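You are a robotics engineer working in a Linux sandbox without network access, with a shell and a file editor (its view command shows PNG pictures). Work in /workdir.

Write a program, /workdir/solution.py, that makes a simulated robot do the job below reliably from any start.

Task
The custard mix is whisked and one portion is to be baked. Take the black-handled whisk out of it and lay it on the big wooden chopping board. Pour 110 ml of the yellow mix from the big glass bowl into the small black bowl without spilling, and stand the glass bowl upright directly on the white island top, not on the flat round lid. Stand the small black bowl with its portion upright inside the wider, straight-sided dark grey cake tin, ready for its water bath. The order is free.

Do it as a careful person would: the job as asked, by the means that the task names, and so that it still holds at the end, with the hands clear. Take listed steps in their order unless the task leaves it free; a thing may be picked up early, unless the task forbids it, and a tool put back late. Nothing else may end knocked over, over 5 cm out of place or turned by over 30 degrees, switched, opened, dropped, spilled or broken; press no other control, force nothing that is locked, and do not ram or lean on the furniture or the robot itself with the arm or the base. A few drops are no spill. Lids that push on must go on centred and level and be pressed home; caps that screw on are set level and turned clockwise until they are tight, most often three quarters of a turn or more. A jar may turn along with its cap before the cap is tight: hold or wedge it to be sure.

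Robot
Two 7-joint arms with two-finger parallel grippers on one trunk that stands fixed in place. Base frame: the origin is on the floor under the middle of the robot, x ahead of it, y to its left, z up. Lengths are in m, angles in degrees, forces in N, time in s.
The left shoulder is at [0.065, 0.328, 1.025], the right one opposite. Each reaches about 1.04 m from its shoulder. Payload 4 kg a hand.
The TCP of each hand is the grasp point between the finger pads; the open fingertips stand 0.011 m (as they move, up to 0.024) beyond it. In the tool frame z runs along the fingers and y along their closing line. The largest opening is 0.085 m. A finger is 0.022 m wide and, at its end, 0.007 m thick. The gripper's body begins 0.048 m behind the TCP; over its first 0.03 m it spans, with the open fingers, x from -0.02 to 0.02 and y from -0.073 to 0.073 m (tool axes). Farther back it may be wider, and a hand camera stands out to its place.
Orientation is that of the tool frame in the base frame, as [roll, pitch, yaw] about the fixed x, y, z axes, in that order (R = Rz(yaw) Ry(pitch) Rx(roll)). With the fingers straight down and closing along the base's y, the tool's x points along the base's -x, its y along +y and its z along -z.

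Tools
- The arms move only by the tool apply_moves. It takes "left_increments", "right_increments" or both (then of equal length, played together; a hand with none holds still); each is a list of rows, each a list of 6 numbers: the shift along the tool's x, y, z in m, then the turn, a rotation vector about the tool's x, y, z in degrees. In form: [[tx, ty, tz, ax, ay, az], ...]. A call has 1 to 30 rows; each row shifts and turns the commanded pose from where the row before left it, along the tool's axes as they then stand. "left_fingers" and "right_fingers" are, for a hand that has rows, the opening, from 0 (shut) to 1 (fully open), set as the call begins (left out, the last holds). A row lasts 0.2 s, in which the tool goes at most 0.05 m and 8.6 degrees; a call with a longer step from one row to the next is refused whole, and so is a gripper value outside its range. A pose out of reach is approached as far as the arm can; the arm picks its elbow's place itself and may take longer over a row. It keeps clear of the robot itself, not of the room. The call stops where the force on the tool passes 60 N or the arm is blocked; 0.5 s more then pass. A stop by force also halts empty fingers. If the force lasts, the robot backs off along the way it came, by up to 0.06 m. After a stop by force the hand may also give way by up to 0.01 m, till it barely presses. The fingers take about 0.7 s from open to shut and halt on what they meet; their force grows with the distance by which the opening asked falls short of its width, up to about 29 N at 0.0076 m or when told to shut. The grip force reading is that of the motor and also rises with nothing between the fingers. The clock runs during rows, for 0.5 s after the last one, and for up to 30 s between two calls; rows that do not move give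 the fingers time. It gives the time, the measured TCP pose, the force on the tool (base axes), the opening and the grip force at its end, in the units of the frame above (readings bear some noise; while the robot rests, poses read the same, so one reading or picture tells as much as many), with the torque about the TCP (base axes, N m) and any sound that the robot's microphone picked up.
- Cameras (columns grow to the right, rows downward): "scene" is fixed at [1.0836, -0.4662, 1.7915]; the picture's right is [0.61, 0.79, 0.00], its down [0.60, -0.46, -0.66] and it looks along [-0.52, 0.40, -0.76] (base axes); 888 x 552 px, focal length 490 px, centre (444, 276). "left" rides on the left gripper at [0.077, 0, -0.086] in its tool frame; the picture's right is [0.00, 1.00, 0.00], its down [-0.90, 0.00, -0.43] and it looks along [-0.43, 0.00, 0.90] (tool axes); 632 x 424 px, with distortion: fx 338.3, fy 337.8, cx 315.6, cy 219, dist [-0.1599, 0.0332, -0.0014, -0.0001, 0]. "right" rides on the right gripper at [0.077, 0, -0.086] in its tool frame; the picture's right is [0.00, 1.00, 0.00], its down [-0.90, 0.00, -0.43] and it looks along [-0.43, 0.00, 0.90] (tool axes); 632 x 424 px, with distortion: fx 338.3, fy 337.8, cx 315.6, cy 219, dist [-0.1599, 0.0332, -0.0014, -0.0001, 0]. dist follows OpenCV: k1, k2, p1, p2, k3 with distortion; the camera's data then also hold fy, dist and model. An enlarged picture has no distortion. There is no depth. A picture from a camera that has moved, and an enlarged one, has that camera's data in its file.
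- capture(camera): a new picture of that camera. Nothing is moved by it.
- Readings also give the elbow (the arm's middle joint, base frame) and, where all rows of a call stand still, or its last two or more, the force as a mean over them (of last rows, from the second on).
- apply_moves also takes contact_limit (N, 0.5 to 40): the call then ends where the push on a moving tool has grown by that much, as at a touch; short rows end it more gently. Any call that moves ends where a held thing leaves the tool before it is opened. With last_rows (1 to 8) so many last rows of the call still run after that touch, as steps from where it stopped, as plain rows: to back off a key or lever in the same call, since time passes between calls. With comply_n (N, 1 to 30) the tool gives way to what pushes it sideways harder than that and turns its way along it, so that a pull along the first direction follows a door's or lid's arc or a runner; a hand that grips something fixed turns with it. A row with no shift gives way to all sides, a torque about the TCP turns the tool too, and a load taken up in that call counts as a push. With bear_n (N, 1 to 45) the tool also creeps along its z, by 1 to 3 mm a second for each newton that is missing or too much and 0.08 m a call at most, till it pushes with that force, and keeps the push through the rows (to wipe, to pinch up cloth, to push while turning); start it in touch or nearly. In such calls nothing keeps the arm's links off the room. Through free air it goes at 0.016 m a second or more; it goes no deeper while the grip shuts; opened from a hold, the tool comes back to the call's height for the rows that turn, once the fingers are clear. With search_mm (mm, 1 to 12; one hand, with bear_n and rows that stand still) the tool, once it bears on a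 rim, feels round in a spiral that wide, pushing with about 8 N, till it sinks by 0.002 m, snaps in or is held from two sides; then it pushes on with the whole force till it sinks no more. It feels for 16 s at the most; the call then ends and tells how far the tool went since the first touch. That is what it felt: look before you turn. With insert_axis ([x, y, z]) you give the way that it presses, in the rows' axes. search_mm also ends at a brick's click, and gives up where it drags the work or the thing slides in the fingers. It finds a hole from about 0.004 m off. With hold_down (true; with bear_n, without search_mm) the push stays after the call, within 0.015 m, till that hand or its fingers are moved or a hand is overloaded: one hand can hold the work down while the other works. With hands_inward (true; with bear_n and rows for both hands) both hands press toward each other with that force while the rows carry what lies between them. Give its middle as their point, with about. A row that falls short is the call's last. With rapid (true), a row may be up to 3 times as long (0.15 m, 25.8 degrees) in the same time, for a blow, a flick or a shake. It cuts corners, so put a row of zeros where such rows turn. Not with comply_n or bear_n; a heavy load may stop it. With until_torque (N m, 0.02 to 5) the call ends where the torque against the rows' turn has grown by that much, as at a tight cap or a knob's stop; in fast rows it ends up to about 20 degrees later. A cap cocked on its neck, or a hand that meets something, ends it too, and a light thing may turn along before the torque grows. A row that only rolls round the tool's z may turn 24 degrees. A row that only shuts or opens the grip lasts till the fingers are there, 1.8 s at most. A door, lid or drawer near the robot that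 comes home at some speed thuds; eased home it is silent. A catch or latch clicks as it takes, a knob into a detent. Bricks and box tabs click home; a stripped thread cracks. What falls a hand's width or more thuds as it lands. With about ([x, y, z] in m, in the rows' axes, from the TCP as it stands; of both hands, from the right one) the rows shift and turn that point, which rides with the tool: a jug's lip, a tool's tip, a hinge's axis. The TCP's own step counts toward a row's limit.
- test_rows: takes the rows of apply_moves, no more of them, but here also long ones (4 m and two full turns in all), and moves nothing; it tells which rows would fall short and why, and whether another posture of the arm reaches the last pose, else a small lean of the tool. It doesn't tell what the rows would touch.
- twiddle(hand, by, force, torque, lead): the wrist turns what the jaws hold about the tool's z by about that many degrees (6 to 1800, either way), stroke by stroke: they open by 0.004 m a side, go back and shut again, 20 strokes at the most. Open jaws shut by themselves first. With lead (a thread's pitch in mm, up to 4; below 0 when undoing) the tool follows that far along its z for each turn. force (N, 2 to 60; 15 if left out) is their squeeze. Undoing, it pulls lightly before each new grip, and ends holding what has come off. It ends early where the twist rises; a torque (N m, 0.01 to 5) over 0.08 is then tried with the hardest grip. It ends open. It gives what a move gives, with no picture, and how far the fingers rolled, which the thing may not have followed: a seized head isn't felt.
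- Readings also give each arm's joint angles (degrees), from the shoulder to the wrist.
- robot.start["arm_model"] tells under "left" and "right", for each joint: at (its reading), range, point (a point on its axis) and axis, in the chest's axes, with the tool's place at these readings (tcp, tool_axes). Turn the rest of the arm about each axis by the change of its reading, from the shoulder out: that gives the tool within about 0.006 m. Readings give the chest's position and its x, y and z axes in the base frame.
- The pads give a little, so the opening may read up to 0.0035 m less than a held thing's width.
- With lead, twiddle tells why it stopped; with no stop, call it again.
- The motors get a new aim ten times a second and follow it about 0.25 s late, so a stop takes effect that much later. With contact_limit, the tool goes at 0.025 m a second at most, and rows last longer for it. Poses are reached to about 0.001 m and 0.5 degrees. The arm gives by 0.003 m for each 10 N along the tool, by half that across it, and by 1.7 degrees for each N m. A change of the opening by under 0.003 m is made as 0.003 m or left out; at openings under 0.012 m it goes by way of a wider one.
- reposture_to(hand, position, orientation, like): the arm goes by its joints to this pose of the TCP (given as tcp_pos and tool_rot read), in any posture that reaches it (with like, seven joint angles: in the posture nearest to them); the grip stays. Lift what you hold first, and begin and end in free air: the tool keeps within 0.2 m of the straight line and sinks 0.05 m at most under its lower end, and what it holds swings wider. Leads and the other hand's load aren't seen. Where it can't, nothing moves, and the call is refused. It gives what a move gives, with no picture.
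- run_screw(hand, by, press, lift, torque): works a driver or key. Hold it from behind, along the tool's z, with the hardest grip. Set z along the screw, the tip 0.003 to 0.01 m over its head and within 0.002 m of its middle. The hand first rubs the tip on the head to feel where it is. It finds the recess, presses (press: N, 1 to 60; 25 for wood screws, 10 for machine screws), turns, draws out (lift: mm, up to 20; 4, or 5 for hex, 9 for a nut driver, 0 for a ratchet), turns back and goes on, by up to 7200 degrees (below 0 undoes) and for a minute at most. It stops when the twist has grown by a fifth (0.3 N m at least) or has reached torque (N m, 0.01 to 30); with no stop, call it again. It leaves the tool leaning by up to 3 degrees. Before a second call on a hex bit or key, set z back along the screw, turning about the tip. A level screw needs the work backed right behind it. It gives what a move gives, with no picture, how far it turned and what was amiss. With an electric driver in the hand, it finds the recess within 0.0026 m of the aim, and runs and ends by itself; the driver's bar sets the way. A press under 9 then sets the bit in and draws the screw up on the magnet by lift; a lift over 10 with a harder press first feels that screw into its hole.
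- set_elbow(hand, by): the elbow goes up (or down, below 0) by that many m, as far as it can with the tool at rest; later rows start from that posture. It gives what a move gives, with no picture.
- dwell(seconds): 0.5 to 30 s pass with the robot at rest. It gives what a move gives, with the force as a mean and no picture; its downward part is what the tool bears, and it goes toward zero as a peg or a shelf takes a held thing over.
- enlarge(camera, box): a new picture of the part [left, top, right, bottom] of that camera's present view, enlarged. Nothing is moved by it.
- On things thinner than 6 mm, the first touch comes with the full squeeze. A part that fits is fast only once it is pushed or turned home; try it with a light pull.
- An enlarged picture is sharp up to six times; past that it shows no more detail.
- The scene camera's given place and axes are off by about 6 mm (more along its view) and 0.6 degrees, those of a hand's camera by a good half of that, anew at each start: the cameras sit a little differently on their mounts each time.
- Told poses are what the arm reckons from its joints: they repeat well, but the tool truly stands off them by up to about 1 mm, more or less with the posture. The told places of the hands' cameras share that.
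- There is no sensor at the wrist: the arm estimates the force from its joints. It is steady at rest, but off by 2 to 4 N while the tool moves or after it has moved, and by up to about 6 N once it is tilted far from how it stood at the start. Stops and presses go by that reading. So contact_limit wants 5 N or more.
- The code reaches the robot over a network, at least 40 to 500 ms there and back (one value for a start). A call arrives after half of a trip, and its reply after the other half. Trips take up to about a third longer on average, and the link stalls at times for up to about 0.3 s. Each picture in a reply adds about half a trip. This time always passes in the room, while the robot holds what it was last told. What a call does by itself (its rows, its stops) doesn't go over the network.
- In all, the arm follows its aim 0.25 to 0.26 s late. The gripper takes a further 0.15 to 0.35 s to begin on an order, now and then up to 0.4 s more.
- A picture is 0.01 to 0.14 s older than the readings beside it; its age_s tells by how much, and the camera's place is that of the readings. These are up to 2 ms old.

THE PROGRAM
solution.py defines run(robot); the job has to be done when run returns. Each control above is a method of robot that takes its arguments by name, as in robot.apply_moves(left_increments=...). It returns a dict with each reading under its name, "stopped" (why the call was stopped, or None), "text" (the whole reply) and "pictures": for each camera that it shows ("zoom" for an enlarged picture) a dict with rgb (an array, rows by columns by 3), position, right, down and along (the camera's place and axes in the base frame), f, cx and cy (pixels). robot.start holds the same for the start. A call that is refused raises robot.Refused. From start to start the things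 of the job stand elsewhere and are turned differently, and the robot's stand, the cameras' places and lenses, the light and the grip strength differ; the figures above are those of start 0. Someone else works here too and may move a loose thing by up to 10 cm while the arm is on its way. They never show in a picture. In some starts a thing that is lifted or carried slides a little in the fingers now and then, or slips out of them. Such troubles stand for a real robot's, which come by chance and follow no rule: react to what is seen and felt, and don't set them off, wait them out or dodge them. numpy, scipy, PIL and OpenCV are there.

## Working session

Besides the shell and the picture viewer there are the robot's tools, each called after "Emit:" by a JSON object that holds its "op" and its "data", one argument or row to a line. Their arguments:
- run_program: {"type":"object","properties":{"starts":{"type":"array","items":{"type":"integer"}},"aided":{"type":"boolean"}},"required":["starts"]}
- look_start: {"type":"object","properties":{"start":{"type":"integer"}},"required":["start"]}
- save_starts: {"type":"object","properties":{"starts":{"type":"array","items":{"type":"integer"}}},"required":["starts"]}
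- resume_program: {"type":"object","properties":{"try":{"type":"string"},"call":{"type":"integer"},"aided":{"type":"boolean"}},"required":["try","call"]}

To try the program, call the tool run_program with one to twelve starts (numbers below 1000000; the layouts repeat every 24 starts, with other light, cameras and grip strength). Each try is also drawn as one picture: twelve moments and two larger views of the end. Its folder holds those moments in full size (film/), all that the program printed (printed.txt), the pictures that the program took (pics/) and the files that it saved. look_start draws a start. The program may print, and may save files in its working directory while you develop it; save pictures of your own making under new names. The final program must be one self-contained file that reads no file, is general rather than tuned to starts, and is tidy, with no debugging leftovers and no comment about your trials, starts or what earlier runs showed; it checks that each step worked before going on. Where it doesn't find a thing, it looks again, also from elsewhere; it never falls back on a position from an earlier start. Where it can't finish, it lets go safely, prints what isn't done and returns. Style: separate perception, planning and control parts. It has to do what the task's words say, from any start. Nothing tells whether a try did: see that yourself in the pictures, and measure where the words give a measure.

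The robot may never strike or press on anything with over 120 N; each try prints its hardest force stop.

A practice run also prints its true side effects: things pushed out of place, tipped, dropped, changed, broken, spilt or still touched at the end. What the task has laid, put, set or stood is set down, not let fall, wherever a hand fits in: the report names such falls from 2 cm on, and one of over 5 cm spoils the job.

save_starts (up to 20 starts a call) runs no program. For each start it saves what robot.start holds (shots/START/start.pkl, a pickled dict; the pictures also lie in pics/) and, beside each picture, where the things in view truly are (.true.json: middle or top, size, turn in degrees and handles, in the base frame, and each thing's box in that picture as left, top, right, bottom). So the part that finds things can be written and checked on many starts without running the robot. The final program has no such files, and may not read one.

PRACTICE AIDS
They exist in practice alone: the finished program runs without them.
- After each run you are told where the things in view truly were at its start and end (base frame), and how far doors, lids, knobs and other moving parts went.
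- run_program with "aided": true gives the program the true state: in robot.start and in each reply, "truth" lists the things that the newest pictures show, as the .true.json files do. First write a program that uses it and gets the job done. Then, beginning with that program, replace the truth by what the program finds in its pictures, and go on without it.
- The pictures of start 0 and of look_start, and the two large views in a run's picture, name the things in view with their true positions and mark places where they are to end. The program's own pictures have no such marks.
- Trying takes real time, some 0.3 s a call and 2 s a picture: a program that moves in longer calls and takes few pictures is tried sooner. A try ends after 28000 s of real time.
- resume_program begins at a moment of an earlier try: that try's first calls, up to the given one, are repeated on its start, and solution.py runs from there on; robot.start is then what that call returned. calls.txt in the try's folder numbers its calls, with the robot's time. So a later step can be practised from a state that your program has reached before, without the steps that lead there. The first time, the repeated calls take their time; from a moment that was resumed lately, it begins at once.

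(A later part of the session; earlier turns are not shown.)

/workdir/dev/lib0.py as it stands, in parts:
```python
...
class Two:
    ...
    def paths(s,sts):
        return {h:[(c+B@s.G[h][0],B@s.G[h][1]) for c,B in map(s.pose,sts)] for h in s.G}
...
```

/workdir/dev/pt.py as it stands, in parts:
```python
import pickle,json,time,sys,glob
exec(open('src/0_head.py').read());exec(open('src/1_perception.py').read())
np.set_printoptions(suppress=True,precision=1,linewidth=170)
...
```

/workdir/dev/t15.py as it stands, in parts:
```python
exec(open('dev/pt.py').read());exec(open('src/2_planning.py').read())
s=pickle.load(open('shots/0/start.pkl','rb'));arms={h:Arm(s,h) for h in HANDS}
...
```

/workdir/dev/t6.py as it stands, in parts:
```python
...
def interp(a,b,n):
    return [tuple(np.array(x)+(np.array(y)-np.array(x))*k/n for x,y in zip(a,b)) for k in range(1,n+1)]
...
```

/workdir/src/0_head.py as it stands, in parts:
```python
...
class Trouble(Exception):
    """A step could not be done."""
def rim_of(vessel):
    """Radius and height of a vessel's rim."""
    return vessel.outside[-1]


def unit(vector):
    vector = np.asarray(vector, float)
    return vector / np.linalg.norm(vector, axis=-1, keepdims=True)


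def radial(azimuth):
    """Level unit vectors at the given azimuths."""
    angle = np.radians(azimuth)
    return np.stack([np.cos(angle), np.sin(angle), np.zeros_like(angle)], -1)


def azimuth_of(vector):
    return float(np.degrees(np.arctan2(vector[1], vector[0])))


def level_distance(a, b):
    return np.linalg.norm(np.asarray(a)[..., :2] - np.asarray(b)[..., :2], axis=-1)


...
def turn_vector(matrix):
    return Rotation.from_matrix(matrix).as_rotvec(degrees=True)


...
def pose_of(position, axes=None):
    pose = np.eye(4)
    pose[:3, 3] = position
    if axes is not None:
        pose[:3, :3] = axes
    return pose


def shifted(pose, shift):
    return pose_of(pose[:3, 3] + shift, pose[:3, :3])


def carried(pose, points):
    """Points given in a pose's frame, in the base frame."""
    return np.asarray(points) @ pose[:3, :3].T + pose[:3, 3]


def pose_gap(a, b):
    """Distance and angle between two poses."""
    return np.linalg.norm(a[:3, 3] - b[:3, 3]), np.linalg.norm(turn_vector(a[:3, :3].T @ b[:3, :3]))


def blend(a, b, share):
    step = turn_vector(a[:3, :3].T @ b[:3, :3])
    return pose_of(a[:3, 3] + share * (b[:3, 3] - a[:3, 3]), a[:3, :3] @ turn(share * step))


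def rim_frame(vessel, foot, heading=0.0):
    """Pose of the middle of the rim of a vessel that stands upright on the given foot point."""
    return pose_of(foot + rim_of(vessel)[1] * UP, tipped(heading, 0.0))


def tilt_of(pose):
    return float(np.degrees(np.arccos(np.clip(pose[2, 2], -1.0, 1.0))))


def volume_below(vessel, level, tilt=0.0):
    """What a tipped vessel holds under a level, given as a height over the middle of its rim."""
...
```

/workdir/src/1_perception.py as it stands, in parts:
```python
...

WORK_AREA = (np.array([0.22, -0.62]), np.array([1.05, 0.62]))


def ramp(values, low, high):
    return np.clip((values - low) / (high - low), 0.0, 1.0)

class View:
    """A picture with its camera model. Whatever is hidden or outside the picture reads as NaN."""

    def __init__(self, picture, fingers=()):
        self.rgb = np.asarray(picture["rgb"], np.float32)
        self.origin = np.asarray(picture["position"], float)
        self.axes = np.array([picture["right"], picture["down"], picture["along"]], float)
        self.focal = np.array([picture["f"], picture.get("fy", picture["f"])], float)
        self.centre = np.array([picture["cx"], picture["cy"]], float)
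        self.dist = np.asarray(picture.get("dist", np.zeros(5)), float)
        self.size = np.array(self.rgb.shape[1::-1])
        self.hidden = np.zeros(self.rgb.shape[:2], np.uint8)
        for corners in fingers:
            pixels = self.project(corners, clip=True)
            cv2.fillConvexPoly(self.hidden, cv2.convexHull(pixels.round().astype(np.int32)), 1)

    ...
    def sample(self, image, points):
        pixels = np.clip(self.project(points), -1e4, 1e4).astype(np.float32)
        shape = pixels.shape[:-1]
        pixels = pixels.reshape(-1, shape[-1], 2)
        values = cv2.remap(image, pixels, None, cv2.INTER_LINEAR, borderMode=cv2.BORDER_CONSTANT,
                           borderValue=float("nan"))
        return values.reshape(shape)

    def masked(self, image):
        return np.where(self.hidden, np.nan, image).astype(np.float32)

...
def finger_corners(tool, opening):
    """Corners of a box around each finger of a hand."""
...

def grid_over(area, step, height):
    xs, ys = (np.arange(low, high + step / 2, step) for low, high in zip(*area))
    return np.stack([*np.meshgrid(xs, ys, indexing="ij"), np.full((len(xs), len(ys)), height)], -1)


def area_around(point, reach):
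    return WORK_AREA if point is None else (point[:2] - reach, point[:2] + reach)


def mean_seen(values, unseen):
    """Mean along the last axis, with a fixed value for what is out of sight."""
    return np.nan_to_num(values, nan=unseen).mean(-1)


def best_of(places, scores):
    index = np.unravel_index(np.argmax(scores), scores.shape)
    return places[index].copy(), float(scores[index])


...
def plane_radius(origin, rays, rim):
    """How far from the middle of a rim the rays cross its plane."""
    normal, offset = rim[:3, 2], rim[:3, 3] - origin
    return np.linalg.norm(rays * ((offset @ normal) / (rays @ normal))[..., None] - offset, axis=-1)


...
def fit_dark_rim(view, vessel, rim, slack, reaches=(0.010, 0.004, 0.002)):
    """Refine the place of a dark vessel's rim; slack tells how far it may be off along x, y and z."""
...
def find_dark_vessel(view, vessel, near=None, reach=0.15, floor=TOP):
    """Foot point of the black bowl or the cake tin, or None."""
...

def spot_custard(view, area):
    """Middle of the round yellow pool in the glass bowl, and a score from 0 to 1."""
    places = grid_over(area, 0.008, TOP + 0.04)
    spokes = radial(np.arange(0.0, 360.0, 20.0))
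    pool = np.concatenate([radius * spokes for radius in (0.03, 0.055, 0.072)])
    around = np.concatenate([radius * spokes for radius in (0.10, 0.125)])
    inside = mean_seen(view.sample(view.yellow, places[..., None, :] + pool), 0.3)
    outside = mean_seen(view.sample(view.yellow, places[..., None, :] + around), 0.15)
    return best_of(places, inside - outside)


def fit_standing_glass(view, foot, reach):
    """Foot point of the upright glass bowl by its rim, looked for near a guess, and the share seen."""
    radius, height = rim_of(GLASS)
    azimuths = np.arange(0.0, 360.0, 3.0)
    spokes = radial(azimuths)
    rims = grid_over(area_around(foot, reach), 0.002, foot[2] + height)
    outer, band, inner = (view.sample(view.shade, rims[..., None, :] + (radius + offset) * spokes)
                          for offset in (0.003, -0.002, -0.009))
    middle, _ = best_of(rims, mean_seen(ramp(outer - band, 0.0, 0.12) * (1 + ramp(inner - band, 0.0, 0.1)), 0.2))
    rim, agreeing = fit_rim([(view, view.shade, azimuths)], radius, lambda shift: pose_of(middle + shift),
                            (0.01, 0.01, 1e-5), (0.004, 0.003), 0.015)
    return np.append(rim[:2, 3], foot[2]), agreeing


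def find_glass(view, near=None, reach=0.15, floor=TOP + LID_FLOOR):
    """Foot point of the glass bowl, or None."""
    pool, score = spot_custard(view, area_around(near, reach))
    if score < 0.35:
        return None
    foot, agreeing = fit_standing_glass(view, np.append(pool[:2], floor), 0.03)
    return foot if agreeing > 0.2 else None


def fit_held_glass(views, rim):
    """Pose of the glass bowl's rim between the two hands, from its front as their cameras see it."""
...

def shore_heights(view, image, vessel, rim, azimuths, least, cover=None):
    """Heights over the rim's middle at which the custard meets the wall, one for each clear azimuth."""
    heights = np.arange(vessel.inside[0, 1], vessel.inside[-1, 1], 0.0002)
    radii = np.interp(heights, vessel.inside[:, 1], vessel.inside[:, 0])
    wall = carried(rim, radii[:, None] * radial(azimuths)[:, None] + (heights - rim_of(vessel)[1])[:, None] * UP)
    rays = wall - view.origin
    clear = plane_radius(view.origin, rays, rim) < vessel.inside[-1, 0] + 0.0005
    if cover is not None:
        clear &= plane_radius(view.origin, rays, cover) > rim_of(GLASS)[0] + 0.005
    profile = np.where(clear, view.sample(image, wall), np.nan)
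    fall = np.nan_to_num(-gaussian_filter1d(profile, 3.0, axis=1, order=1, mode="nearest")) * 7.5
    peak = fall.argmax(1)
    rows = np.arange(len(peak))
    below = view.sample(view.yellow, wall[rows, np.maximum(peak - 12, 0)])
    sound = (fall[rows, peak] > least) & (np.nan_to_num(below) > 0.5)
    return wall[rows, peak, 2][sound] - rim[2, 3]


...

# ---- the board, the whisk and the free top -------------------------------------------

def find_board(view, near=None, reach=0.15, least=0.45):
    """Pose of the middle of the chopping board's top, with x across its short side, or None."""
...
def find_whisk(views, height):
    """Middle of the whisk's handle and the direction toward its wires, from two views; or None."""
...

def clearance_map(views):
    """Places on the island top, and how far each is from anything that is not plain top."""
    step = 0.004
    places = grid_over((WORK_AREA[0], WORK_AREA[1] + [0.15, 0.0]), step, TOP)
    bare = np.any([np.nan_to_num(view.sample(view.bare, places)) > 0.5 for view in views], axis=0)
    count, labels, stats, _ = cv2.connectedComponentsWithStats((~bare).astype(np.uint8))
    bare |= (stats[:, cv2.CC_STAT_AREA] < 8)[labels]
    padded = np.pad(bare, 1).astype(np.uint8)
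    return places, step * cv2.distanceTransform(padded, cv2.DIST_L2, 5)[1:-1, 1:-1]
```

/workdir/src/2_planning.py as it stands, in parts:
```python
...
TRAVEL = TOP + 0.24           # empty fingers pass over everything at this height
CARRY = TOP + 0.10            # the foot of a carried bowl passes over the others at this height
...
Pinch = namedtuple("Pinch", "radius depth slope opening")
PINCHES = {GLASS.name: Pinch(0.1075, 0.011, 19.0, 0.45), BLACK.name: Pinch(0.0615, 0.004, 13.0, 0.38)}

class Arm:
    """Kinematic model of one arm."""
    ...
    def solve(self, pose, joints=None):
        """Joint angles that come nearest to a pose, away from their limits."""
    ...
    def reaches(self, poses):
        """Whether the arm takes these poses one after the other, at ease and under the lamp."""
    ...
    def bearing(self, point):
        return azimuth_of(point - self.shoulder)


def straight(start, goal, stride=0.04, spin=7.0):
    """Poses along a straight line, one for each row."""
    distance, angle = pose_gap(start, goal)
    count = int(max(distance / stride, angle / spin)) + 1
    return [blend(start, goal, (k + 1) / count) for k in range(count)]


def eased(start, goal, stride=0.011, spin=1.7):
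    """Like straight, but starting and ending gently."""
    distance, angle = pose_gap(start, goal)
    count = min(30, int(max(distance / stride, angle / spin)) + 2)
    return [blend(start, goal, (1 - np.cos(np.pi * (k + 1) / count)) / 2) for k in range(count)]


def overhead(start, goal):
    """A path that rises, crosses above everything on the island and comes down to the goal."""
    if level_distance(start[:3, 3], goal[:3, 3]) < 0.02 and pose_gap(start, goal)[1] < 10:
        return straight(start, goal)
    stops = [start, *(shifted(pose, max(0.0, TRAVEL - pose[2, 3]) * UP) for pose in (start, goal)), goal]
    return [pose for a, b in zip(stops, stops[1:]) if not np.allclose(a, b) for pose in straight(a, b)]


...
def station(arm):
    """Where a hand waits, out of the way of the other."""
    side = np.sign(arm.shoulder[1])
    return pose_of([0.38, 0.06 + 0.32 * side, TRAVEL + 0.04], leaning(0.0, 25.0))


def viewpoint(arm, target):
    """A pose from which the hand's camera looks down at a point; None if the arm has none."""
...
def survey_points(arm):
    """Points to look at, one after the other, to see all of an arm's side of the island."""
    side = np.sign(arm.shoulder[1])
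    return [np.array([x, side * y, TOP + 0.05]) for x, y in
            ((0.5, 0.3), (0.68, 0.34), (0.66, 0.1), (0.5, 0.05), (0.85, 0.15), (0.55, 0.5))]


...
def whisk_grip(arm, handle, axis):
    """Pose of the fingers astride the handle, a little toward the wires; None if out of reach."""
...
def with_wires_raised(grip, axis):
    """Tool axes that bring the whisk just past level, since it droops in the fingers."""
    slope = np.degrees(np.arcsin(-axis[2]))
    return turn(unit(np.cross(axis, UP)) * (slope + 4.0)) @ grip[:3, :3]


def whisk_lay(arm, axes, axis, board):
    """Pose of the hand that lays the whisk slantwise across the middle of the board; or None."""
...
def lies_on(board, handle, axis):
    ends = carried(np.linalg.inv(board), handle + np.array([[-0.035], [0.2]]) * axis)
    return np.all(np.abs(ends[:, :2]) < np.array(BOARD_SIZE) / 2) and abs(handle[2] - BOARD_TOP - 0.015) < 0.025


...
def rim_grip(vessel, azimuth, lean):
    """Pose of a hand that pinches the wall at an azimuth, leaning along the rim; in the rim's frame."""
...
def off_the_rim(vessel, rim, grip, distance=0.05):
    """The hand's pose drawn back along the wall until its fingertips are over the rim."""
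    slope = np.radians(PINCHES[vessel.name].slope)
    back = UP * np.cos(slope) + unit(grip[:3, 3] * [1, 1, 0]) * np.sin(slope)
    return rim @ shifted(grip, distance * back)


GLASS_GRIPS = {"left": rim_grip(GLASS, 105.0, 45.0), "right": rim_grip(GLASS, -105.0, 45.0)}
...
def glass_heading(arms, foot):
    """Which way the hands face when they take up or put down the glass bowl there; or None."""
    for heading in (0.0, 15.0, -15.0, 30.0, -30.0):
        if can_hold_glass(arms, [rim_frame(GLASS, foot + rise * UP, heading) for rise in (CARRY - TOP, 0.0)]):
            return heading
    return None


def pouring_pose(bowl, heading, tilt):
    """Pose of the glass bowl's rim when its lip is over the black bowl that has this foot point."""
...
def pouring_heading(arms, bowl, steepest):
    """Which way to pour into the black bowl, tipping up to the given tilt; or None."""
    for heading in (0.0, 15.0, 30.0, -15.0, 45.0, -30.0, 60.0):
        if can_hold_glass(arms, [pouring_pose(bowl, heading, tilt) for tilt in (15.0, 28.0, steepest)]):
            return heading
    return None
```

```bash
cd /workdir; python3 - <<'E'
import re
p=open('src/1_perception.py').read()
# occluders in general
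p=p.replace('''    def __init__(self, picture, fingers=()):
''','''    def __init__(self, picture, covers=()):
''').replace('''        for corners in fingers:
''','''        for corners in covers:
''').replace('''        self.rgb = np.asarray(picture["rgb"], np.float32)
''','''        self.rgb = np.asarray(picture["rgb"], np.float32)
        self.age = picture.get("age_s", 0.0)
''')
p=p.replace('''def grid_over(area''','''def hull_of(vessel, rim, margin=0.005):
    """Points around a vessel whose rim has the given pose."""
    spokes = radial(np.arange(0.0, 360.0, 10.0))
    return carried(rim, np.concatenate([(radius + margin) * spokes + (height - rim_of(vessel)[1]) * UP
                                        for radius, height in vessel.outside[[0, -2, -1]]]))


def grid_over(area''')
a=p.index('def spot_custard');b=p.index('def fit_standing_glass')
p=p[:a]+'''def spot_custard(view, area, radius):
    """Middle of a round yellow pool of about that radius, and a score from 0 to 1."""
    places = grid_over(area, 0.008, TOP + 0.04)
    spokes = radius * radial(np.arange(0.0, 360.0, 20.0))
    pool = np.concatenate([share * spokes for share in (0.35, 0.63, 0.83)])
    around = np.concatenate([share * spokes for share in (1.15, 1.45)])
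    inside = mean_seen(view.sample(view.yellow, places[..., None, :] + pool), 0.3)
    outside = mean_seen(view.sample(view.yellow, places[..., None, :] + around), 0.15)
    return best_of(places, inside - outside)


'''+p[b:]
p=p.replace('spot_custard(view, area_around(near, reach))','spot_custard(view, area_around(near, reach), 0.087)')
a=p.index('def shore_heights');b=p.index('# ---- the board, the whisk')
p=p[:a]+'''def shore_points(view, image, vessel, rim, azimuths, least):
    """Where the custard meets the wall, in the rim's frame; one point for each azimuth that shows it."""
    heights = np.arange(vessel.inside[0, 1], vessel.inside[-1, 1], 0.0002)
    radii = np.interp(heights, vessel.inside[:, 1], vessel.inside[:, 0])
    local = radii[:, None] * radial(azimuths)[:, None] + (heights - rim_of(vessel)[1])[:, None] * UP
    wall = carried(rim, local)
    in_sight = plane_radius(view.origin, wall - view.origin, rim) < vessel.inside[-1, 0] + 0.0005
    profile = np.where(in_sight, view.sample(image, wall), np.nan)
    fall = np.nan_to_num(-gaussian_filter1d(profile, 3.0, axis=1, order=1, mode="nearest")) * 7.5
    peak = fall.argmax(1)
    rows = np.arange(len(peak))
    below = view.sample(view.yellow, wall[rows, np.maximum(peak - 12, 0)])
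    return local[rows, peak][(fall[rows, peak] > least) & (np.nan_to_num(below) > 0.5)]


def custard_in_glass(views, seen, rim):
    """Volume of custard in the held glass bowl, whose rim appears at seen and truly is at rim; or None."""
    arcs = {"left": np.arange(-50.0, 15.0, 2.0), "right": np.arange(-15.0, 50.0, 2.0)}
    shore = np.concatenate([shore_points(views[hand], views[hand].yellow, GLASS, seen, arcs[hand], 0.25)
                            for hand in HANDS])
    return volume_below(GLASS, np.median(shore @ rim[2, :3]), tilt_of(rim)) if len(shore) > 15 else None


def custard_in_black_bowl(view, foot):
    """What a close view shows of the black bowl near a foot point; None if it is not there."""
    rim, agreeing = fit_dark_rim(view, BLACK, rim_frame(BLACK, foot), (0.02, 0.02, 0.01))
    if agreeing < 0.25:
        return None
    red, green, blue = cv2.split(view.smooth)
    glow = view.masked(np.log(red + 0.5 * np.maximum(green - blue, 0.0) + 25.0))
    azimuths = azimuth_of(rim[:3, 3] - view.origin) + np.arange(-80.0, 80.1, 2.0)
    radius, height = BLACK.inside[0]
    floor = view.sample(view.yellow, carried(rim, radius * radial(azimuths) + (height - rim_of(BLACK)[1]) * UP))
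    covered = mean_seen(floor, 0.5) > 0.6
    levels = shore_points(view, glow, BLACK, rim, azimuths, 0.15)[:, 2]
    close = levels[np.abs(levels - np.median(levels)) < 0.0012] if len(levels) else levels
    clear = covered and len(close) > max(9, 0.4 * len(levels))
    return Sighting(np.append(rim[:2, 3], foot[2]), covered, volume_below(BLACK, close.mean()) if clear else None)


'''+p[b:]
p=p.replace('''WORK_AREA = (np.array([0.22, -0.62]), np.array([1.05, 0.62]))
''','''WORK_AREA = (np.array([0.22, -0.62]), np.array([1.05, 0.62]))

# The black bowl during the pour: where it stands, whether its floor is covered, and the volume if it can be read.
Sighting = namedtuple("Sighting", "foot covered volume")
''')
p=p.replace('''def clearance_map(views):''','''def handle_is_at(view, handle, axis):
    """Whether a close view shows the dark handle along that line."""
    line = handle + np.linspace(-0.03, 0.035, 14)[:, None] * axis
    across = np.array([-0.006, 0.0, 0.006])[:, None, None] * unit(np.cross(axis, handle - view.origin))
    return np.mean(np.nan_to_num(view.sample(view.light, line + across), nan=-1.0) < -0.55) > 0.85


def clearance_map(views):''')
open('src/1_perception.py','w').write(p)
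p=open('src/2_planning.py').read()
p=p.replace('Pinch(0.0615, 0.004, 13.0, 0.38)','Pinch(0.0615, 0.002, 13.0, 0.38)')
p+='''

def black_bowl_ways(arms, start, goal, neighbours):
    """Ways to move the black bowl between two foot points: the grips, and the headings at both ends."""
    def heading_at(arm, grip, foot, others):
        for heading in 0.5 * arm.bearing(foot) + np.array([0.0, 25.0, -25.0, 50.0, -50.0]):
            low, high = (rim_frame(BLACK, foot + rise * UP, heading) @ grip for rise in (0.0, CARRY - TOP))
            free = all(level_distance(low[:3, 3], place) > rim_of(vessel)[0] + 0.04 for vessel, place in others)
            if free and arm.reaches([high, low]):
                return heading
        return None

    for hand in sorted(HANDS, key=lambda hand: level_distance(arms[hand].shoulder, (start + goal) / 2)):
        outward = np.sign(arms[hand].shoulder[1])
        for lean, side in ((25.0, outward), (25.0, -outward), (12.0, outward), (32.0, outward), (0.0, outward)):
            grip = rim_grip(BLACK, 90.0 * side, lean)
            headings = heading_at(arms[hand], grip, start, neighbours), heading_at(arms[hand], grip, goal, ())
            if None not in headings:
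                yield {hand: grip}, headings


def free_spots(places, room, board, keep_off, near):
    """Places on the island top with room to spare, the best first; keep_off lists (point, distance)."""
    over_board = np.abs(carried(np.linalg.inv(board), places)[..., :2]) - np.array(BOARD_SIZE) / 2
    room = np.minimum(room, np.linalg.norm(np.maximum(over_board, 0.0), axis=-1) - 0.115)
    for point, distance in keep_off:
        room = np.minimum(room, level_distance(places, point) - distance)
    merit = np.where(room > 0.0, np.minimum(room, 0.03) + 0.05 * (1.0 - level_distance(places, near)), 0.0)
    for _ in range(40):
        place, best = best_of(places, merit)
        if best <= 0.0:
            return
        merit[level_distance(places, place) < 0.025] = 0.0
        yield place


# ---- the pour ------------------------------------------------------------------------

TILTS = np.arange(5.0, 66.0)
CAPACITIES = np.array([volume_below(GLASS, -GLASS.inside[-1, 0] * np.sin(np.radians(tilt)), tilt)
                       for tilt in TILTS])


def brimming_tilt(volume):
    """The tilt at which so much custard stands level with the lip of the glass bowl."""
    return float(np.interp(-volume, -CAPACITIES, TILTS))


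class Flow:
    """How custard runs over the lip. Many guesses at the fill and the runniness are weighed by the levels seen."""

    STEP, HEAD, DELAY = 0.1, 50.0, 0.6      # s; ml over the lip at which a guess's rate holds; s until it shows
    FAST, SLOW = 11.0, 3.5                  # ml/s at most, and at the end

    def __init__(self, fill, poured, time, tilt):
        self.fills, self.rates = (grid.ravel() for grid in np.meshgrid(fill + np.arange(-240.0, 160.0, 3.0),
                                                                       [6.0, 8.0, 10.0, 13.0, 17.0]))
        self.doubt = np.log1p(((self.fills - fill) / 40.0) ** 2) + (np.log(self.rates / 10.0) / 0.35) ** 2
        self.before = poured
        self.tilts, self.sightings = [(time, tilt)], []

    def tipped(self, begin, end, tilt):
        self.tilts += [(begin, self.tilts[-1][1]), (end, tilt)]

    def saw(self, time, sighting):
        if sighting.volume is not None or not sighting.covered:
            self.sightings.append((time, sighting.volume))

    def estimate(self, time):
        """What will have left the glass bowl by then, the flow, and the likeliest fill and rate."""
        times = np.arange(self.tilts[0][0], time + self.STEP, self.STEP)
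        rooms = np.interp(np.interp(times, *np.transpose(self.tilts)), TILTS, CAPACITIES)
        gone = np.zeros((len(times) + 1, len(self.fills)))
        for k, room in enumerate(rooms):
            excess = np.maximum(self.fills - gone[k] - room, 0.0)
            gone[k + 1] = gone[k] + self.STEP * self.rates * (excess / self.HEAD) ** 1.5
        cost, errors = self.doubt.copy(), []
        for moment, volume in self.sightings:
            expected = self.before + gone[np.searchsorted(times, moment - self.DELAY)]
            if volume is None:
                miss = np.maximum(expected - 25.0, 0.0) / 6.0
            else:
                miss = (volume - expected) / (2.5 + 0.25 * max(0.0, 55.0 - volume))
                errors.append((moment, volume - expected))
            cost += np.exp((moment - time) / 8.0) * 4.0 * (np.sqrt(1.0 + miss ** 2 / 2.0) - 1.0)
        best = cost.argmin()
        recent = [error[best] for moment, error in errors[-3:] if moment > errors[-1][0] - 2.0]
        slip = np.median(recent) if recent else 0.0
        return (self.before + gone[-2, best] + slip, (gone[-1, best] - gone[-2, best]) / self.STEP,
                self.fills[best] + self.before + slip, self.rates[best])

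    def wanted_tilt(self, time):
        """The tilt that gives a brisk flow at that time, yet lets it die down as the portion fills."""
        poured, _, fill, rate = self.estimate(time)
        fast, slow = (self.HEAD * (flow / rate) ** (2 / 3) for flow in (self.FAST, self.SLOW))
        return brimming_tilt(fill - min(poured + fast, PORTION + slow))
'''
open('src/2_planning.py','w').write(p)
E
cat > src/3_control.py <<'E'

# ======================================================================================
# Control: moving the robot and checking each step
# ======================================================================================


class Body:
    """The robot's hands and cameras, with the pose last asked of each hand."""

    def __init__(self, robot):
        self.robot, self.state = robot, robot.start
        self.arms = {hand: Arm(robot.start, hand) for hand in HANDS}
        self.aim = {hand: self.tool(hand) for hand in HANDS}

    @property
    def time(self):
        return self.state["time_s"]

    def tool(self, hand):
        axes = Rotation.from_euler("xyz", self.state[f"{hand}_tool_rot"], degrees=True).as_matrix()
        return pose_of(self.state[f"{hand}_tcp_pos"], axes)

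    def width(self, hand):
        return self.state[f"{hand}_grip_width"]

    def view_of(self, camera, picture, covers=()):
        fingers = finger_corners(self.tool(camera), self.width(camera)) if camera in HANDS else []
        return View(picture, [*fingers, *covers])

    def view(self, camera, covers=(), box=None):
        """A new picture, or an enlarged part of one."""
        if box is None:
            self.state = self.robot.capture(camera=camera)
        else:
            self.state = self.robot.enlarge(camera=camera, box=box)
        return self.view_of(camera, self.state["pictures"][camera if box is None else "zoom"], covers)

    def play(self, paths, opening=None, **options):
        """Run the hands through lists of poses, a row for each; returns why they stopped short, or None."""
        count = max(len(path) for path in paths.values())
        for first in range(0, count, 30):
            call = dict(options)
            for hand, path in paths.items():
                poses = [self.aim[hand], *(path[min(k, len(path) - 1)] for k in range(first, min(count, first + 30)))]
                steps = [np.linalg.inv(a) @ b for a, b in zip(poses, poses[1:])]
                call[f"{hand}_increments"] = [[*step[:3, 3].tolist(), *turn_vector(step[:3, :3]).tolist()]
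                                              for step in steps]
                if opening is not None:
                    call[f"{hand}_fingers"] = opening
                self.aim[hand] = poses[-1]
            self.state = self.robot.apply_moves(**call)
            gaps = np.array([pose_gap(self.aim[hand], self.tool(hand)) for hand in paths])
            reason = self.state["stopped"] or ("a pose was out of reach" if np.any(gaps > [0.012, 6.0]) else None)
            if reason:
                self.aim.update({hand: self.tool(hand) for hand in paths})
                return reason
        return None

    def move(self, goals, stride=0.04, **options):
        """Move the hands straight to their goals; returns why they stopped short, or None."""
        return self.play({hand: straight(self.aim[hand], goal, stride) for hand, goal in goals.items()}, **options)

    def travel(self, goals, opening=None):
        """Bring empty hands to their goals over everything on the island; tells whether they arrived."""
        self.aim.update({hand: self.tool(hand) for hand in goals})
        return not self.play({hand: overhead(self.aim[hand], goal) for hand, goal in goals.items()}, opening)

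    def set_fingers(self, hands, opening):
        self.play({hand: [self.aim[hand]] * 5 for hand in hands}, opening)

    def wait(self, seconds):
        self.state = self.robot.dwell(seconds=seconds)

    def stand_by(self, hands=HANDS):
        """Bring empty hands to their stations, by their joints if the posture is not the one planned with."""
        for hand in hands:
            arm, goal = self.arms[hand], station(self.arms[hand])
            posture = np.degrees(arm.solve(goal))
            turned = np.abs(posture - self.state[f"{hand}_joint angles"])[[0, 6]].max() > 100.0
            if turned or not self.travel({hand: goal}):
                here = self.tool(hand)
                self.travel({hand: pose_of([goal[0, 3], goal[1, 3], max(here[2, 3], goal[2, 3])], here[:3, :3])})
                angles = Rotation.from_matrix(goal[:3, :3]).as_euler("xyz", degrees=True)
                self.state = self.robot.reposture_to(hand=hand, position=goal[:3, 3].tolist(),
                                                     orientation=angles.tolist(), like=posture.tolist())
                self.aim[hand] = self.tool(hand)

    def look(self, hand, target):
        """A view down at a point from an empty hand; None if the hand can't get there."""
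        pose = viewpoint(self.arms[hand], target)
        return self.view(hand) if pose is not None and self.travel({hand: pose}, 0.0) else None


class Hold:
    """A bowl that one hand or both pinch by its rim."""

    def __init__(self, body, vessel, hands, rim):
        self.body, self.vessel, self.hands = body, vessel, list(hands)
        self.origin = rim
        self.grips = {}
        self.assume(rim)

    def assume(self, rim):
        """Take this for the present pose of the rim."""
        self.grips = {hand: np.linalg.inv(rim) @ self.body.aim[hand] for hand in self.hands}

    @property
    def rim(self):
        hand = self.hands[0]
        return self.body.aim[hand] @ np.linalg.inv(self.grips[hand])

    @property
    def heading(self):
        return azimuth_of(self.rim[:3, 0])

    def view(self, hand, box=None):
        """A view past the held bowl."""
        return self.body.view(hand, [hull_of(self.vessel, self.rim)], box)

    def follow(self, rims, **options):
        return self.body.play({hand: [rim @ grip for rim in rims] for hand, grip in self.grips.items()}, **options)

    def carry(self, goal):
        reason = self.follow(eased(self.rim, goal))
        if reason:
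            raise Trouble(f"the {self.vessel.name} could not be carried on: {reason}")

    def hover(self, place, heading):
        """Carry the bowl upright to high above a place."""
        self.carry(rim_frame(self.vessel, np.append(place[:2], CARRY), heading))

    def lift(self):
        """Raise the bowl from where it is to the height at which it is carried."""
        self.hover(self.rim[:3, 3], self.heading)

    def lower(self, foot, heading):
        """Lower the bowl until it stands; tells whether that was at the height of the foot point."""
        self.hover(foot, heading)
        self.carry(rim_frame(self.vessel, foot + (0.08 if self.vessel is BLACK else 0.025) * UP, heading))
        near, under = (rim_frame(self.vessel, foot + rise * UP, heading) for rise in (0.012, -0.02))
        for _ in range(2):
            quick = straight(self.rim, near, 0.005) if self.rim[2, 3] > near[2, 3] else []
            slow = straight(quick[-1] if quick else self.rim, under, 0.002)
            touched = self.follow(quick + slow, contact_limit=3.0 + 3.0 * len(self.hands))
            height = self.rim[2, 3] - rim_of(self.vessel)[1] - foot[2]
            if height < 0.012:
                return bool(touched)
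        return False

    def release(self):
        rim = self.rim
        self.body.set_fingers(self.hands, PINCHES[self.vessel.name].opening)
        self.body.move({hand: off_the_rim(self.vessel, rim, grip) for hand, grip in self.grips.items()}, 0.01)


class GlassHold(Hold):
    """The glass bowl between both hands, whose cameras tell how it sags or slides in the fingers."""

    def __init__(self, body, rim):
        super().__init__(body, GLASS, HANDS, rim)
        seen, agreeing = fit_held_glass({hand: body.view(hand) for hand in HANDS}, rim)
        self.seen_to_true = np.linalg.inv(seen) @ rim if agreeing > 0.25 else np.eye(4)

    def inspect(self):
        """Look how the bowl lies in the hands; returns the volume of custard in it, or None."""
        if min(self.body.width(hand) for hand in HANDS) < 0.002:
            raise Trouble("the glass bowl has slipped from a hand")
        views = {hand: self.body.view(hand) for hand in HANDS}
        seen, agreeing = fit_held_glass(views, self.rim @ np.linalg.inv(self.seen_to_true))
        if agreeing < 0.25:
            return None
        self.assume(seen @ self.seen_to_true)
        return custard_in_glass(views, seen, self.rim)


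class Pour:
    """Tips the held glass bowl over the black bowl until the portion is in it."""

    def __init__(self, hold, bowl, poured):
        self.body, self.hold = hold.body, hold
        self.bowl, self.poured = bowl, poured
        self.heading, self.tilt, self.fill = hold.heading, 0.0, None
        self.looks = 0

    def pose(self, tilt):
        return pouring_pose(self.bowl, self.heading, tilt)

    def line_up(self):
        """Bring the lip over the black bowl, tipped to a little short of pouring."""
        self.fill = self.hold.inspect()
        if self.fill is None:
            raise Trouble("the custard in the glass bowl can't be made out")
        for _ in range(4):
            self.heading = pouring_heading(self.body.arms, self.bowl, brimming_tilt(self.fill - PORTION - 80.0))
            if self.heading is None:
                raise Trouble("the black bowl stands out of reach for pouring")
            self.tilt = brimming_tilt(self.fill) - 9.0
            self.hold.carry(shifted(self.pose(self.tilt), 0.01 * UP))
            self.fill = self.hold.inspect() or self.fill
            feet = [find_dark_vessel(self.hold.view(hand), BLACK, self.bowl) for hand in HANDS]
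            feet = [foot for foot in feet if foot is not None]
            if not feet or level_distance(feet[0], feet[-1]) > 0.025:
                break
            expected, self.bowl = self.bowl, np.mean(feet, axis=0)
            if level_distance(expected, self.bowl) < 0.02:
                self.tilt = brimming_tilt(self.fill) - 3.0
                self.hold.carry(self.pose(self.tilt))
                return
        raise Trouble("the black bowl is not under the lip")

    def sight(self, flow):
        """Read the level, through each hand's camera in turn; None if the black bowl is not where it was."""
        for _ in HANDS:
            self.looks += 1
            hand = HANDS[self.looks % 2]
            camera = self.body.view_at_present(hand)
            view = self.hold.view(hand, box_around(camera, hull_of(BLACK, rim_frame(BLACK, self.bowl), 0.018)))
            sighting = custard_in_black_bowl(view, self.bowl)
            if sighting and level_distance(sighting.foot, self.bowl) < 0.018:
                flow.saw(self.body.time - view.age, sighting)
                return sighting
        return None

    def tip(self, flow, tilt, rows):
        path = [self.pose(angle) for angle in np.linspace(self.tilt, tilt, rows + 1)[1:]]
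        reason = self.hold.follow(path)
        self.tilt = tilt
        flow.tipped(self.body.time - 0.25 - 0.2 * rows, self.body.time - 0.25, tilt)
        return reason

    def stream(self, flow):
        """Pour until the portion is about to be reached; tells whether all went as planned."""
        deadline, cycle = self.body.time + 45.0, 0.6
        while self.body.time < deadline:
            begun = self.body.time
            if self.sight(flow) is None:
                return False
            cycle = 0.5 * (cycle + min(self.body.time - begun, 1.2))
            poured, rate, _, _ = flow.estimate(self.body.time + cycle + 0.45)
            if poured + 0.5 * cycle * rate > PORTION - 1.0:
                return True
            tilt = min(flow.wanted_tilt(self.body.time + 2.0 * cycle + 0.8), self.tilt + 2.0, 60.0)
            if abs(tilt - self.tilt) > 0.15 and poured + (2.0 * cycle + 0.9) * rate < PORTION:
                if self.tip(flow, tilt, 2 if tilt - self.tilt < 1.0 else 4):
                    return False
        return False

    def run(self):
        """Pour, let the level settle and top up if need be."""
        self.line_up()
        flow = Flow(self.fill, self.poured, self.body.time, self.tilt)
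        for _ in range(3):
            steady = self.stream(flow)
            self.tip(flow, self.tilt - 5.0, 3)
            self.body.wait(1.0)
            volumes = [sighting.volume for sighting in (self.sight(flow) for _ in HANDS) if sighting and sighting.volume]
            self.poured = float(np.mean(volumes)) if volumes else flow.estimate(self.body.time)[0]
            if self.poured > PORTION - 5.0:
                return
            if not steady:
                raise Trouble("the pour was broken off")


class Job:
    """The steps of the job, and where the things were last seen."""

    def __init__(self, robot):
        self.body = Body(robot)
        self.finders = {GLASS.name: find_glass,
                        BLACK.name: lambda view, *where: find_dark_vessel(view, BLACK, *where),
                        TIN.name: lambda view, *where: find_dark_vessel(view, TIN, *where)}
        views = {camera: self.body.view_of(camera, picture) for camera, picture in robot.start["pictures"].items()}
        self.places = {}
        for name, find in self.finders.items():
            cameras = ("left", "right", "scene") if name == BLACK.name else ("scene", "left", "right")
            self.places[name] = next((foot for foot in (find(views[camera]) for camera in cameras)
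                                      if foot is not None), None)
        self.board = find_board(views["scene"])
        self.lid, self.poured = None, 0.0

    # ---- finding things ----

    def search(self, what, guess, find):
        """Look for a thing where it is expected, then over the island with one hand and the other."""
        hands = HANDS if guess is None or guess[1] > 0.1 else HANDS[::-1]
        for hand, other in (hands, hands[::-1]):
            self.body.stand_by([other])
            expected = [] if guess is None else [np.append(guess[:2], TOP + 0.05)]
            for target in expected + survey_points(self.body.arms[hand]):
                view = self.body.look(hand, target)
                found = None if view is None else find(view, target, 0.18)
                if found is not None:
                    return found
        raise Trouble(f"the {what} was not found")

    def locate(self, vessel):
        self.places[vessel.name] = self.search(vessel.name, self.places[vessel.name], self.finders[vessel.name])
        return self.places[vessel.name]

    def locate_whisk(self, hand, targets):
        """Middle and direction of the whisk's handle, looked for from two sides at one point after the other."""
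        for target in targets:
            views = [self.body.look(hand, target + [0.0, side, 0.0]) for side in (-0.06, 0.06)]
            whisk = None if None in views else find_whisk(views, target[2])
            if whisk is not None:
                return whisk
        raise Trouble("the whisk was not found")

    # ---- the whisk ----

    def take_whisk(self, hand, handle, axis):
        """Grip the handle; returns the hand's pose, or None if the handle was not caught."""
        grip = whisk_grip(self.body.arms[hand], handle, axis)
        if grip is None:
            raise Trouble("the whisk lies out of reach")
        above = shifted(grip, 0.055 * UP)
        if not self.body.travel({hand: above}, 0.75) or not handle_is_at(self.body.view(hand), handle, axis):
            return None
        self.body.move({hand: grip}, 0.01, contact_limit=8.0)
        if self.body.aim[hand][2, 3] < grip[2, 3] + 0.008:
            self.body.set_fingers([hand], 0.0)
            if self.holds_whisk(hand):
                return self.body.aim[hand]
            self.body.set_fingers([hand], 0.75)
        self.body.move({hand: above})
        return None

    def holds_whisk(self, hand):
        return 0.012 < self.body.width(hand) < 0.04

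    def lay_whisk(self, hand, grip, axis):
        """Lift the gripped whisk, let it drain and lay it on the board; ends early if it slips out."""
        body = self.body
        axes = with_wires_raised(grip, axis)
        goal = whisk_lay(body.arms[hand], axes, axis, self.board)
        if goal is None:
            body.set_fingers([hand], 0.75)
            raise Trouble("the board lies out of reach")
        raised = pose_of(np.append(grip[:2, 3], TRAVEL - 0.02), axes)
        draining = blend(grip, raised, 0.6)
        lift = straight(grip, draining, 0.012, 4.0) + [draining] * 12 + straight(draining, raised, 0.012, 4.0)
        if body.play({hand: lift}) or not self.holds_whisk(hand):
            return
        for _ in range(3):
            if body.move({hand: shifted(goal, (TRAVEL - 0.02 - goal[2, 3]) * UP)}, 0.03):
                break
            board = find_board(body.view(hand), self.board[:3, 3], 0.12)
            if board is None or level_distance(board[:3, 3], self.board[:3, 3]) < 0.035:
                break
            goal, self.board = shifted(goal, board[:3, 3] - self.board[:3, 3]), board
        if not self.holds_whisk(hand):
            return
        body.move({hand: pose_of(np.append(body.aim[hand][:2, 3], goal[2, 3] + 0.025), goal[:3, :3])}, 0.02)
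        body.move({hand: shifted(body.aim[hand], -0.04 * UP)}, 0.003, contact_limit=6.0)
        body.set_fingers([hand], 0.6)
        body.move({hand: body.aim[hand] @ pose_of([0.0, 0.0, -0.07])}, 0.02)

    def move_whisk(self):
        self.body.stand_by()
        self.board = self.search("chopping board", None if self.board is None else self.board[:3, 3], find_board)
        hand = "left" if self.board[1, 3] > 0.0 else "right"
        glass = self.places[GLASS.name]
        glass = self.locate(GLASS) if glass is None else glass
        targets = [glass + 0.16 * radial(azimuth) + 0.12 * UP for azimuth in (180.0, 120.0, 240.0, 60.0, 300.0, 0.0)]
        targets += [point + 0.02 * UP for point in survey_points(self.body.arms[hand])]
        last = []
        for _ in range(7):
            handle, axis = self.locate_whisk(hand, last + targets)
            if lies_on(self.board, handle, axis):
                return
            grip = self.take_whisk(hand, handle, axis)
            if grip is not None:
                self.lay_whisk(hand, grip, axis)
                last = [np.append(self.body.tool(hand)[:2, 3], BOARD_TOP + 0.015)]
        raise Trouble("the whisk could not be laid on the board")

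    # ---- the bowls ----

    def pinch(self, vessel, heading, grips):
        """Shut the fingers on a standing bowl's rim; returns the rim's pose, or None if it was not caught."""
        body, foot = self.body, self.places[vessel.name]
        opening = PINCHES[vessel.name].opening

        def above(rim):
            return {hand: off_the_rim(vessel, rim, grip) for hand, grip in grips.items()}

        for _ in range(3):
            if not body.travel(above(rim_frame(vessel, foot, heading)), opening):
                return None
            feet = [self.finders[vessel.name](body.view(hand), foot, 0.13) for hand in grips]
            feet = [seen for seen in feet if seen is not None]
            if not feet or level_distance(feet[0], feet[-1]) > 0.025:
                return None
            expected, foot = foot, np.mean(feet, axis=0)
            self.places[vessel.name] = foot
            if level_distance(expected, foot) < 0.012:
                break
        else:
            return None
        rim = rim_frame(vessel, foot, heading)
        body.move(above(rim))
        if not body.move({hand: rim @ grip for hand, grip in grips.items()}, 0.01, contact_limit=8.0):
            body.set_fingers(grips, 0.0)
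            if all(PINCHES[vessel.name].thinnest <= body.width(hand) < 0.014 for hand in grips):
                return rim
            body.set_fingers(grips, opening)
        body.move(above(rim), 0.01)
        return None

    def take_glass(self):
        for _ in range(4):
            heading = glass_heading(self.body.arms, self.locate(GLASS))
            if heading is None:
                raise Trouble("the glass bowl stands out of reach")
            rim = self.pinch(GLASS, heading, GLASS_GRIPS)
            if rim is not None:
                self.lid = self.places[GLASS.name] if self.lid is None else self.lid
                return GlassHold(self.body, rim)
        raise Trouble("the glass bowl could not be taken")

    def stand_glass(self, hold):
        """Stand the held glass bowl on a free part of the island top, or else back where it was."""
        home = np.append(hold.origin[:2, 3], TOP)
        keep_off = [(self.lid, LID_RADIUS + GLASS.outside[0, 0] + 0.018),
                    *((self.places[vessel.name], rim_of(vessel)[0] + 0.165) for vessel in (BLACK, TIN))]
        hold.lift()
        hold.hover(home, azimuth_of(hold.origin[:3, 0]))
        hold.inspect()
        places, clearance = clearance_map([hold.view(camera) for camera in ("scene", *HANDS)])
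        spots = free_spots(places, clearance - 0.065, self.board, keep_off, home)
        if level_distance(home, self.lid) > keep_off[0][1]:
            spots = chain([home], spots)
        for spot in islice((spot for spot in spots if glass_heading(self.body.arms, spot) is not None), 3):
            if hold.lower(spot, glass_heading(self.body.arms, spot)):
                self.places[GLASS.name] = spot
                return
            hold.lift()
        hold.lower(home, azimuth_of(hold.origin[:3, 0]))
        self.places[GLASS.name] = home

    def move_black_bowl(self, goal, find_goal=None):
        """Stand the black bowl on a foot point, which find_goal may correct from a view on the way."""
        for attempt in range(4):
            start = self.locate(BLACK)
            neighbours = [(vessel, self.places[vessel.name]) for vessel in (GLASS, TIN)]
            ways = list(islice(black_bowl_ways(self.body.arms, start, goal, neighbours), attempt + 1))
            if not ways:
                raise Trouble("the black bowl stands out of reach")
            grips, (first, last) = ways[-1]
            self.body.stand_by([hand for hand in HANDS if hand not in grips])
            rim = self.pinch(BLACK, first, grips)
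            if rim is None:
                continue
            hold = Hold(self.body, BLACK, grips, rim)
            try:
                for _ in range(3):
                    hold.lift()
                    if find_goal:
                        hold.hover(goal - 0.17 * radial(last), last)
                        seen = find_goal(hold.view(hold.hands[0]), goal)
                        goal = goal if seen is None else seen
                    if hold.lower(goal, last):
                        self.places[BLACK.name] = goal
                        return
                hold.lift()
                hold.lower(start, first)
            finally:
                hold.release()
        raise Trouble("the black bowl could not be moved")

    def make_room_to_pour(self):
        """Move the black bowl if the two hands could not pour into it where it stands."""
        def handy(foot):
            return pouring_heading(self.body.arms, foot, 40.0) is not None

        bowl = self.locate(BLACK)
        if handy(bowl):
            return
        places, clearance = clearance_map([self.body.view(camera) for camera in ("scene", *HANDS)], bowl)
        keep_off = [(self.places[GLASS.name], LID_RADIUS + 0.07), (self.places[TIN.name], rim_of(TIN)[0] + 0.08)]
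        spot = next(filter(handy, free_spots(places, clearance - 0.05, self.board, keep_off, bowl)), None)
        if spot is None:
            raise Trouble("there is no place to pour")
        self.move_black_bowl(spot)

    def pour_portion(self):
        trouble = None
        for _ in range(3):
            self.locate(TIN)
            self.make_room_to_pour()
            hold = self.take_glass()
            pour = Pour(hold, self.places[BLACK.name], self.poured)
            try:
                hold.lift()
                pour.run()
                trouble = None
            except Trouble as caught:
                trouble = caught
            self.poured, self.places[BLACK.name] = pour.poured, pour.bowl
            try:
                self.stand_glass(hold)
            finally:
                hold.release()
            if trouble is None:
                break
        if trouble:
            raise trouble
        if self.poured > PORTION + 10.0:
            raise Trouble(f"about {self.poured:.0f} ml went in")

    def check_glass(self):
        """See that the glass bowl stands clear of the lid, and move it if it does not."""
        for _ in range(2):
            foot = self.locate(GLASS)
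            if self.lid is not None and level_distance(foot, self.lid) > LID_RADIUS + GLASS.outside[0, 0]:
                return
            hold = self.take_glass()
            try:
                self.stand_glass(hold)
            finally:
                hold.release()
        raise Trouble("no free place was found for it")

    def stand_in_tin(self):
        def floor_of(foot):
            return None if foot is None else foot + TIN.inside[0, 1] * UP

        for _ in range(3):
            self.move_black_bowl(floor_of(self.locate(TIN)),
                                 lambda view, near: floor_of(find_dark_vessel(view, TIN, near)))
            if self.search(TIN.name, self.places[BLACK.name], portion_in_tin):
                return
        raise Trouble("the black bowl is not in the tin")


def run(robot):
    job = Job(robot)
    steps = [("the whisk is not on the board", job.move_whisk),
             ("the portion is not poured", job.pour_portion),
             ("the glass bowl does not stand on the island top", job.check_glass),
             ("the black bowl does not stand in the cake tin", job.stand_in_tin)]
    for index, (_, step) in enumerate(steps):
        try:
            step()
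        except (Trouble, robot.Refused) as trouble:
            print(f"Stopped: {trouble}.")
            print("Not done:", "; ".join(undone for undone, _ in steps[index:]))
            break
    job.body.stand_by()
E
```

```text
(no output)
```

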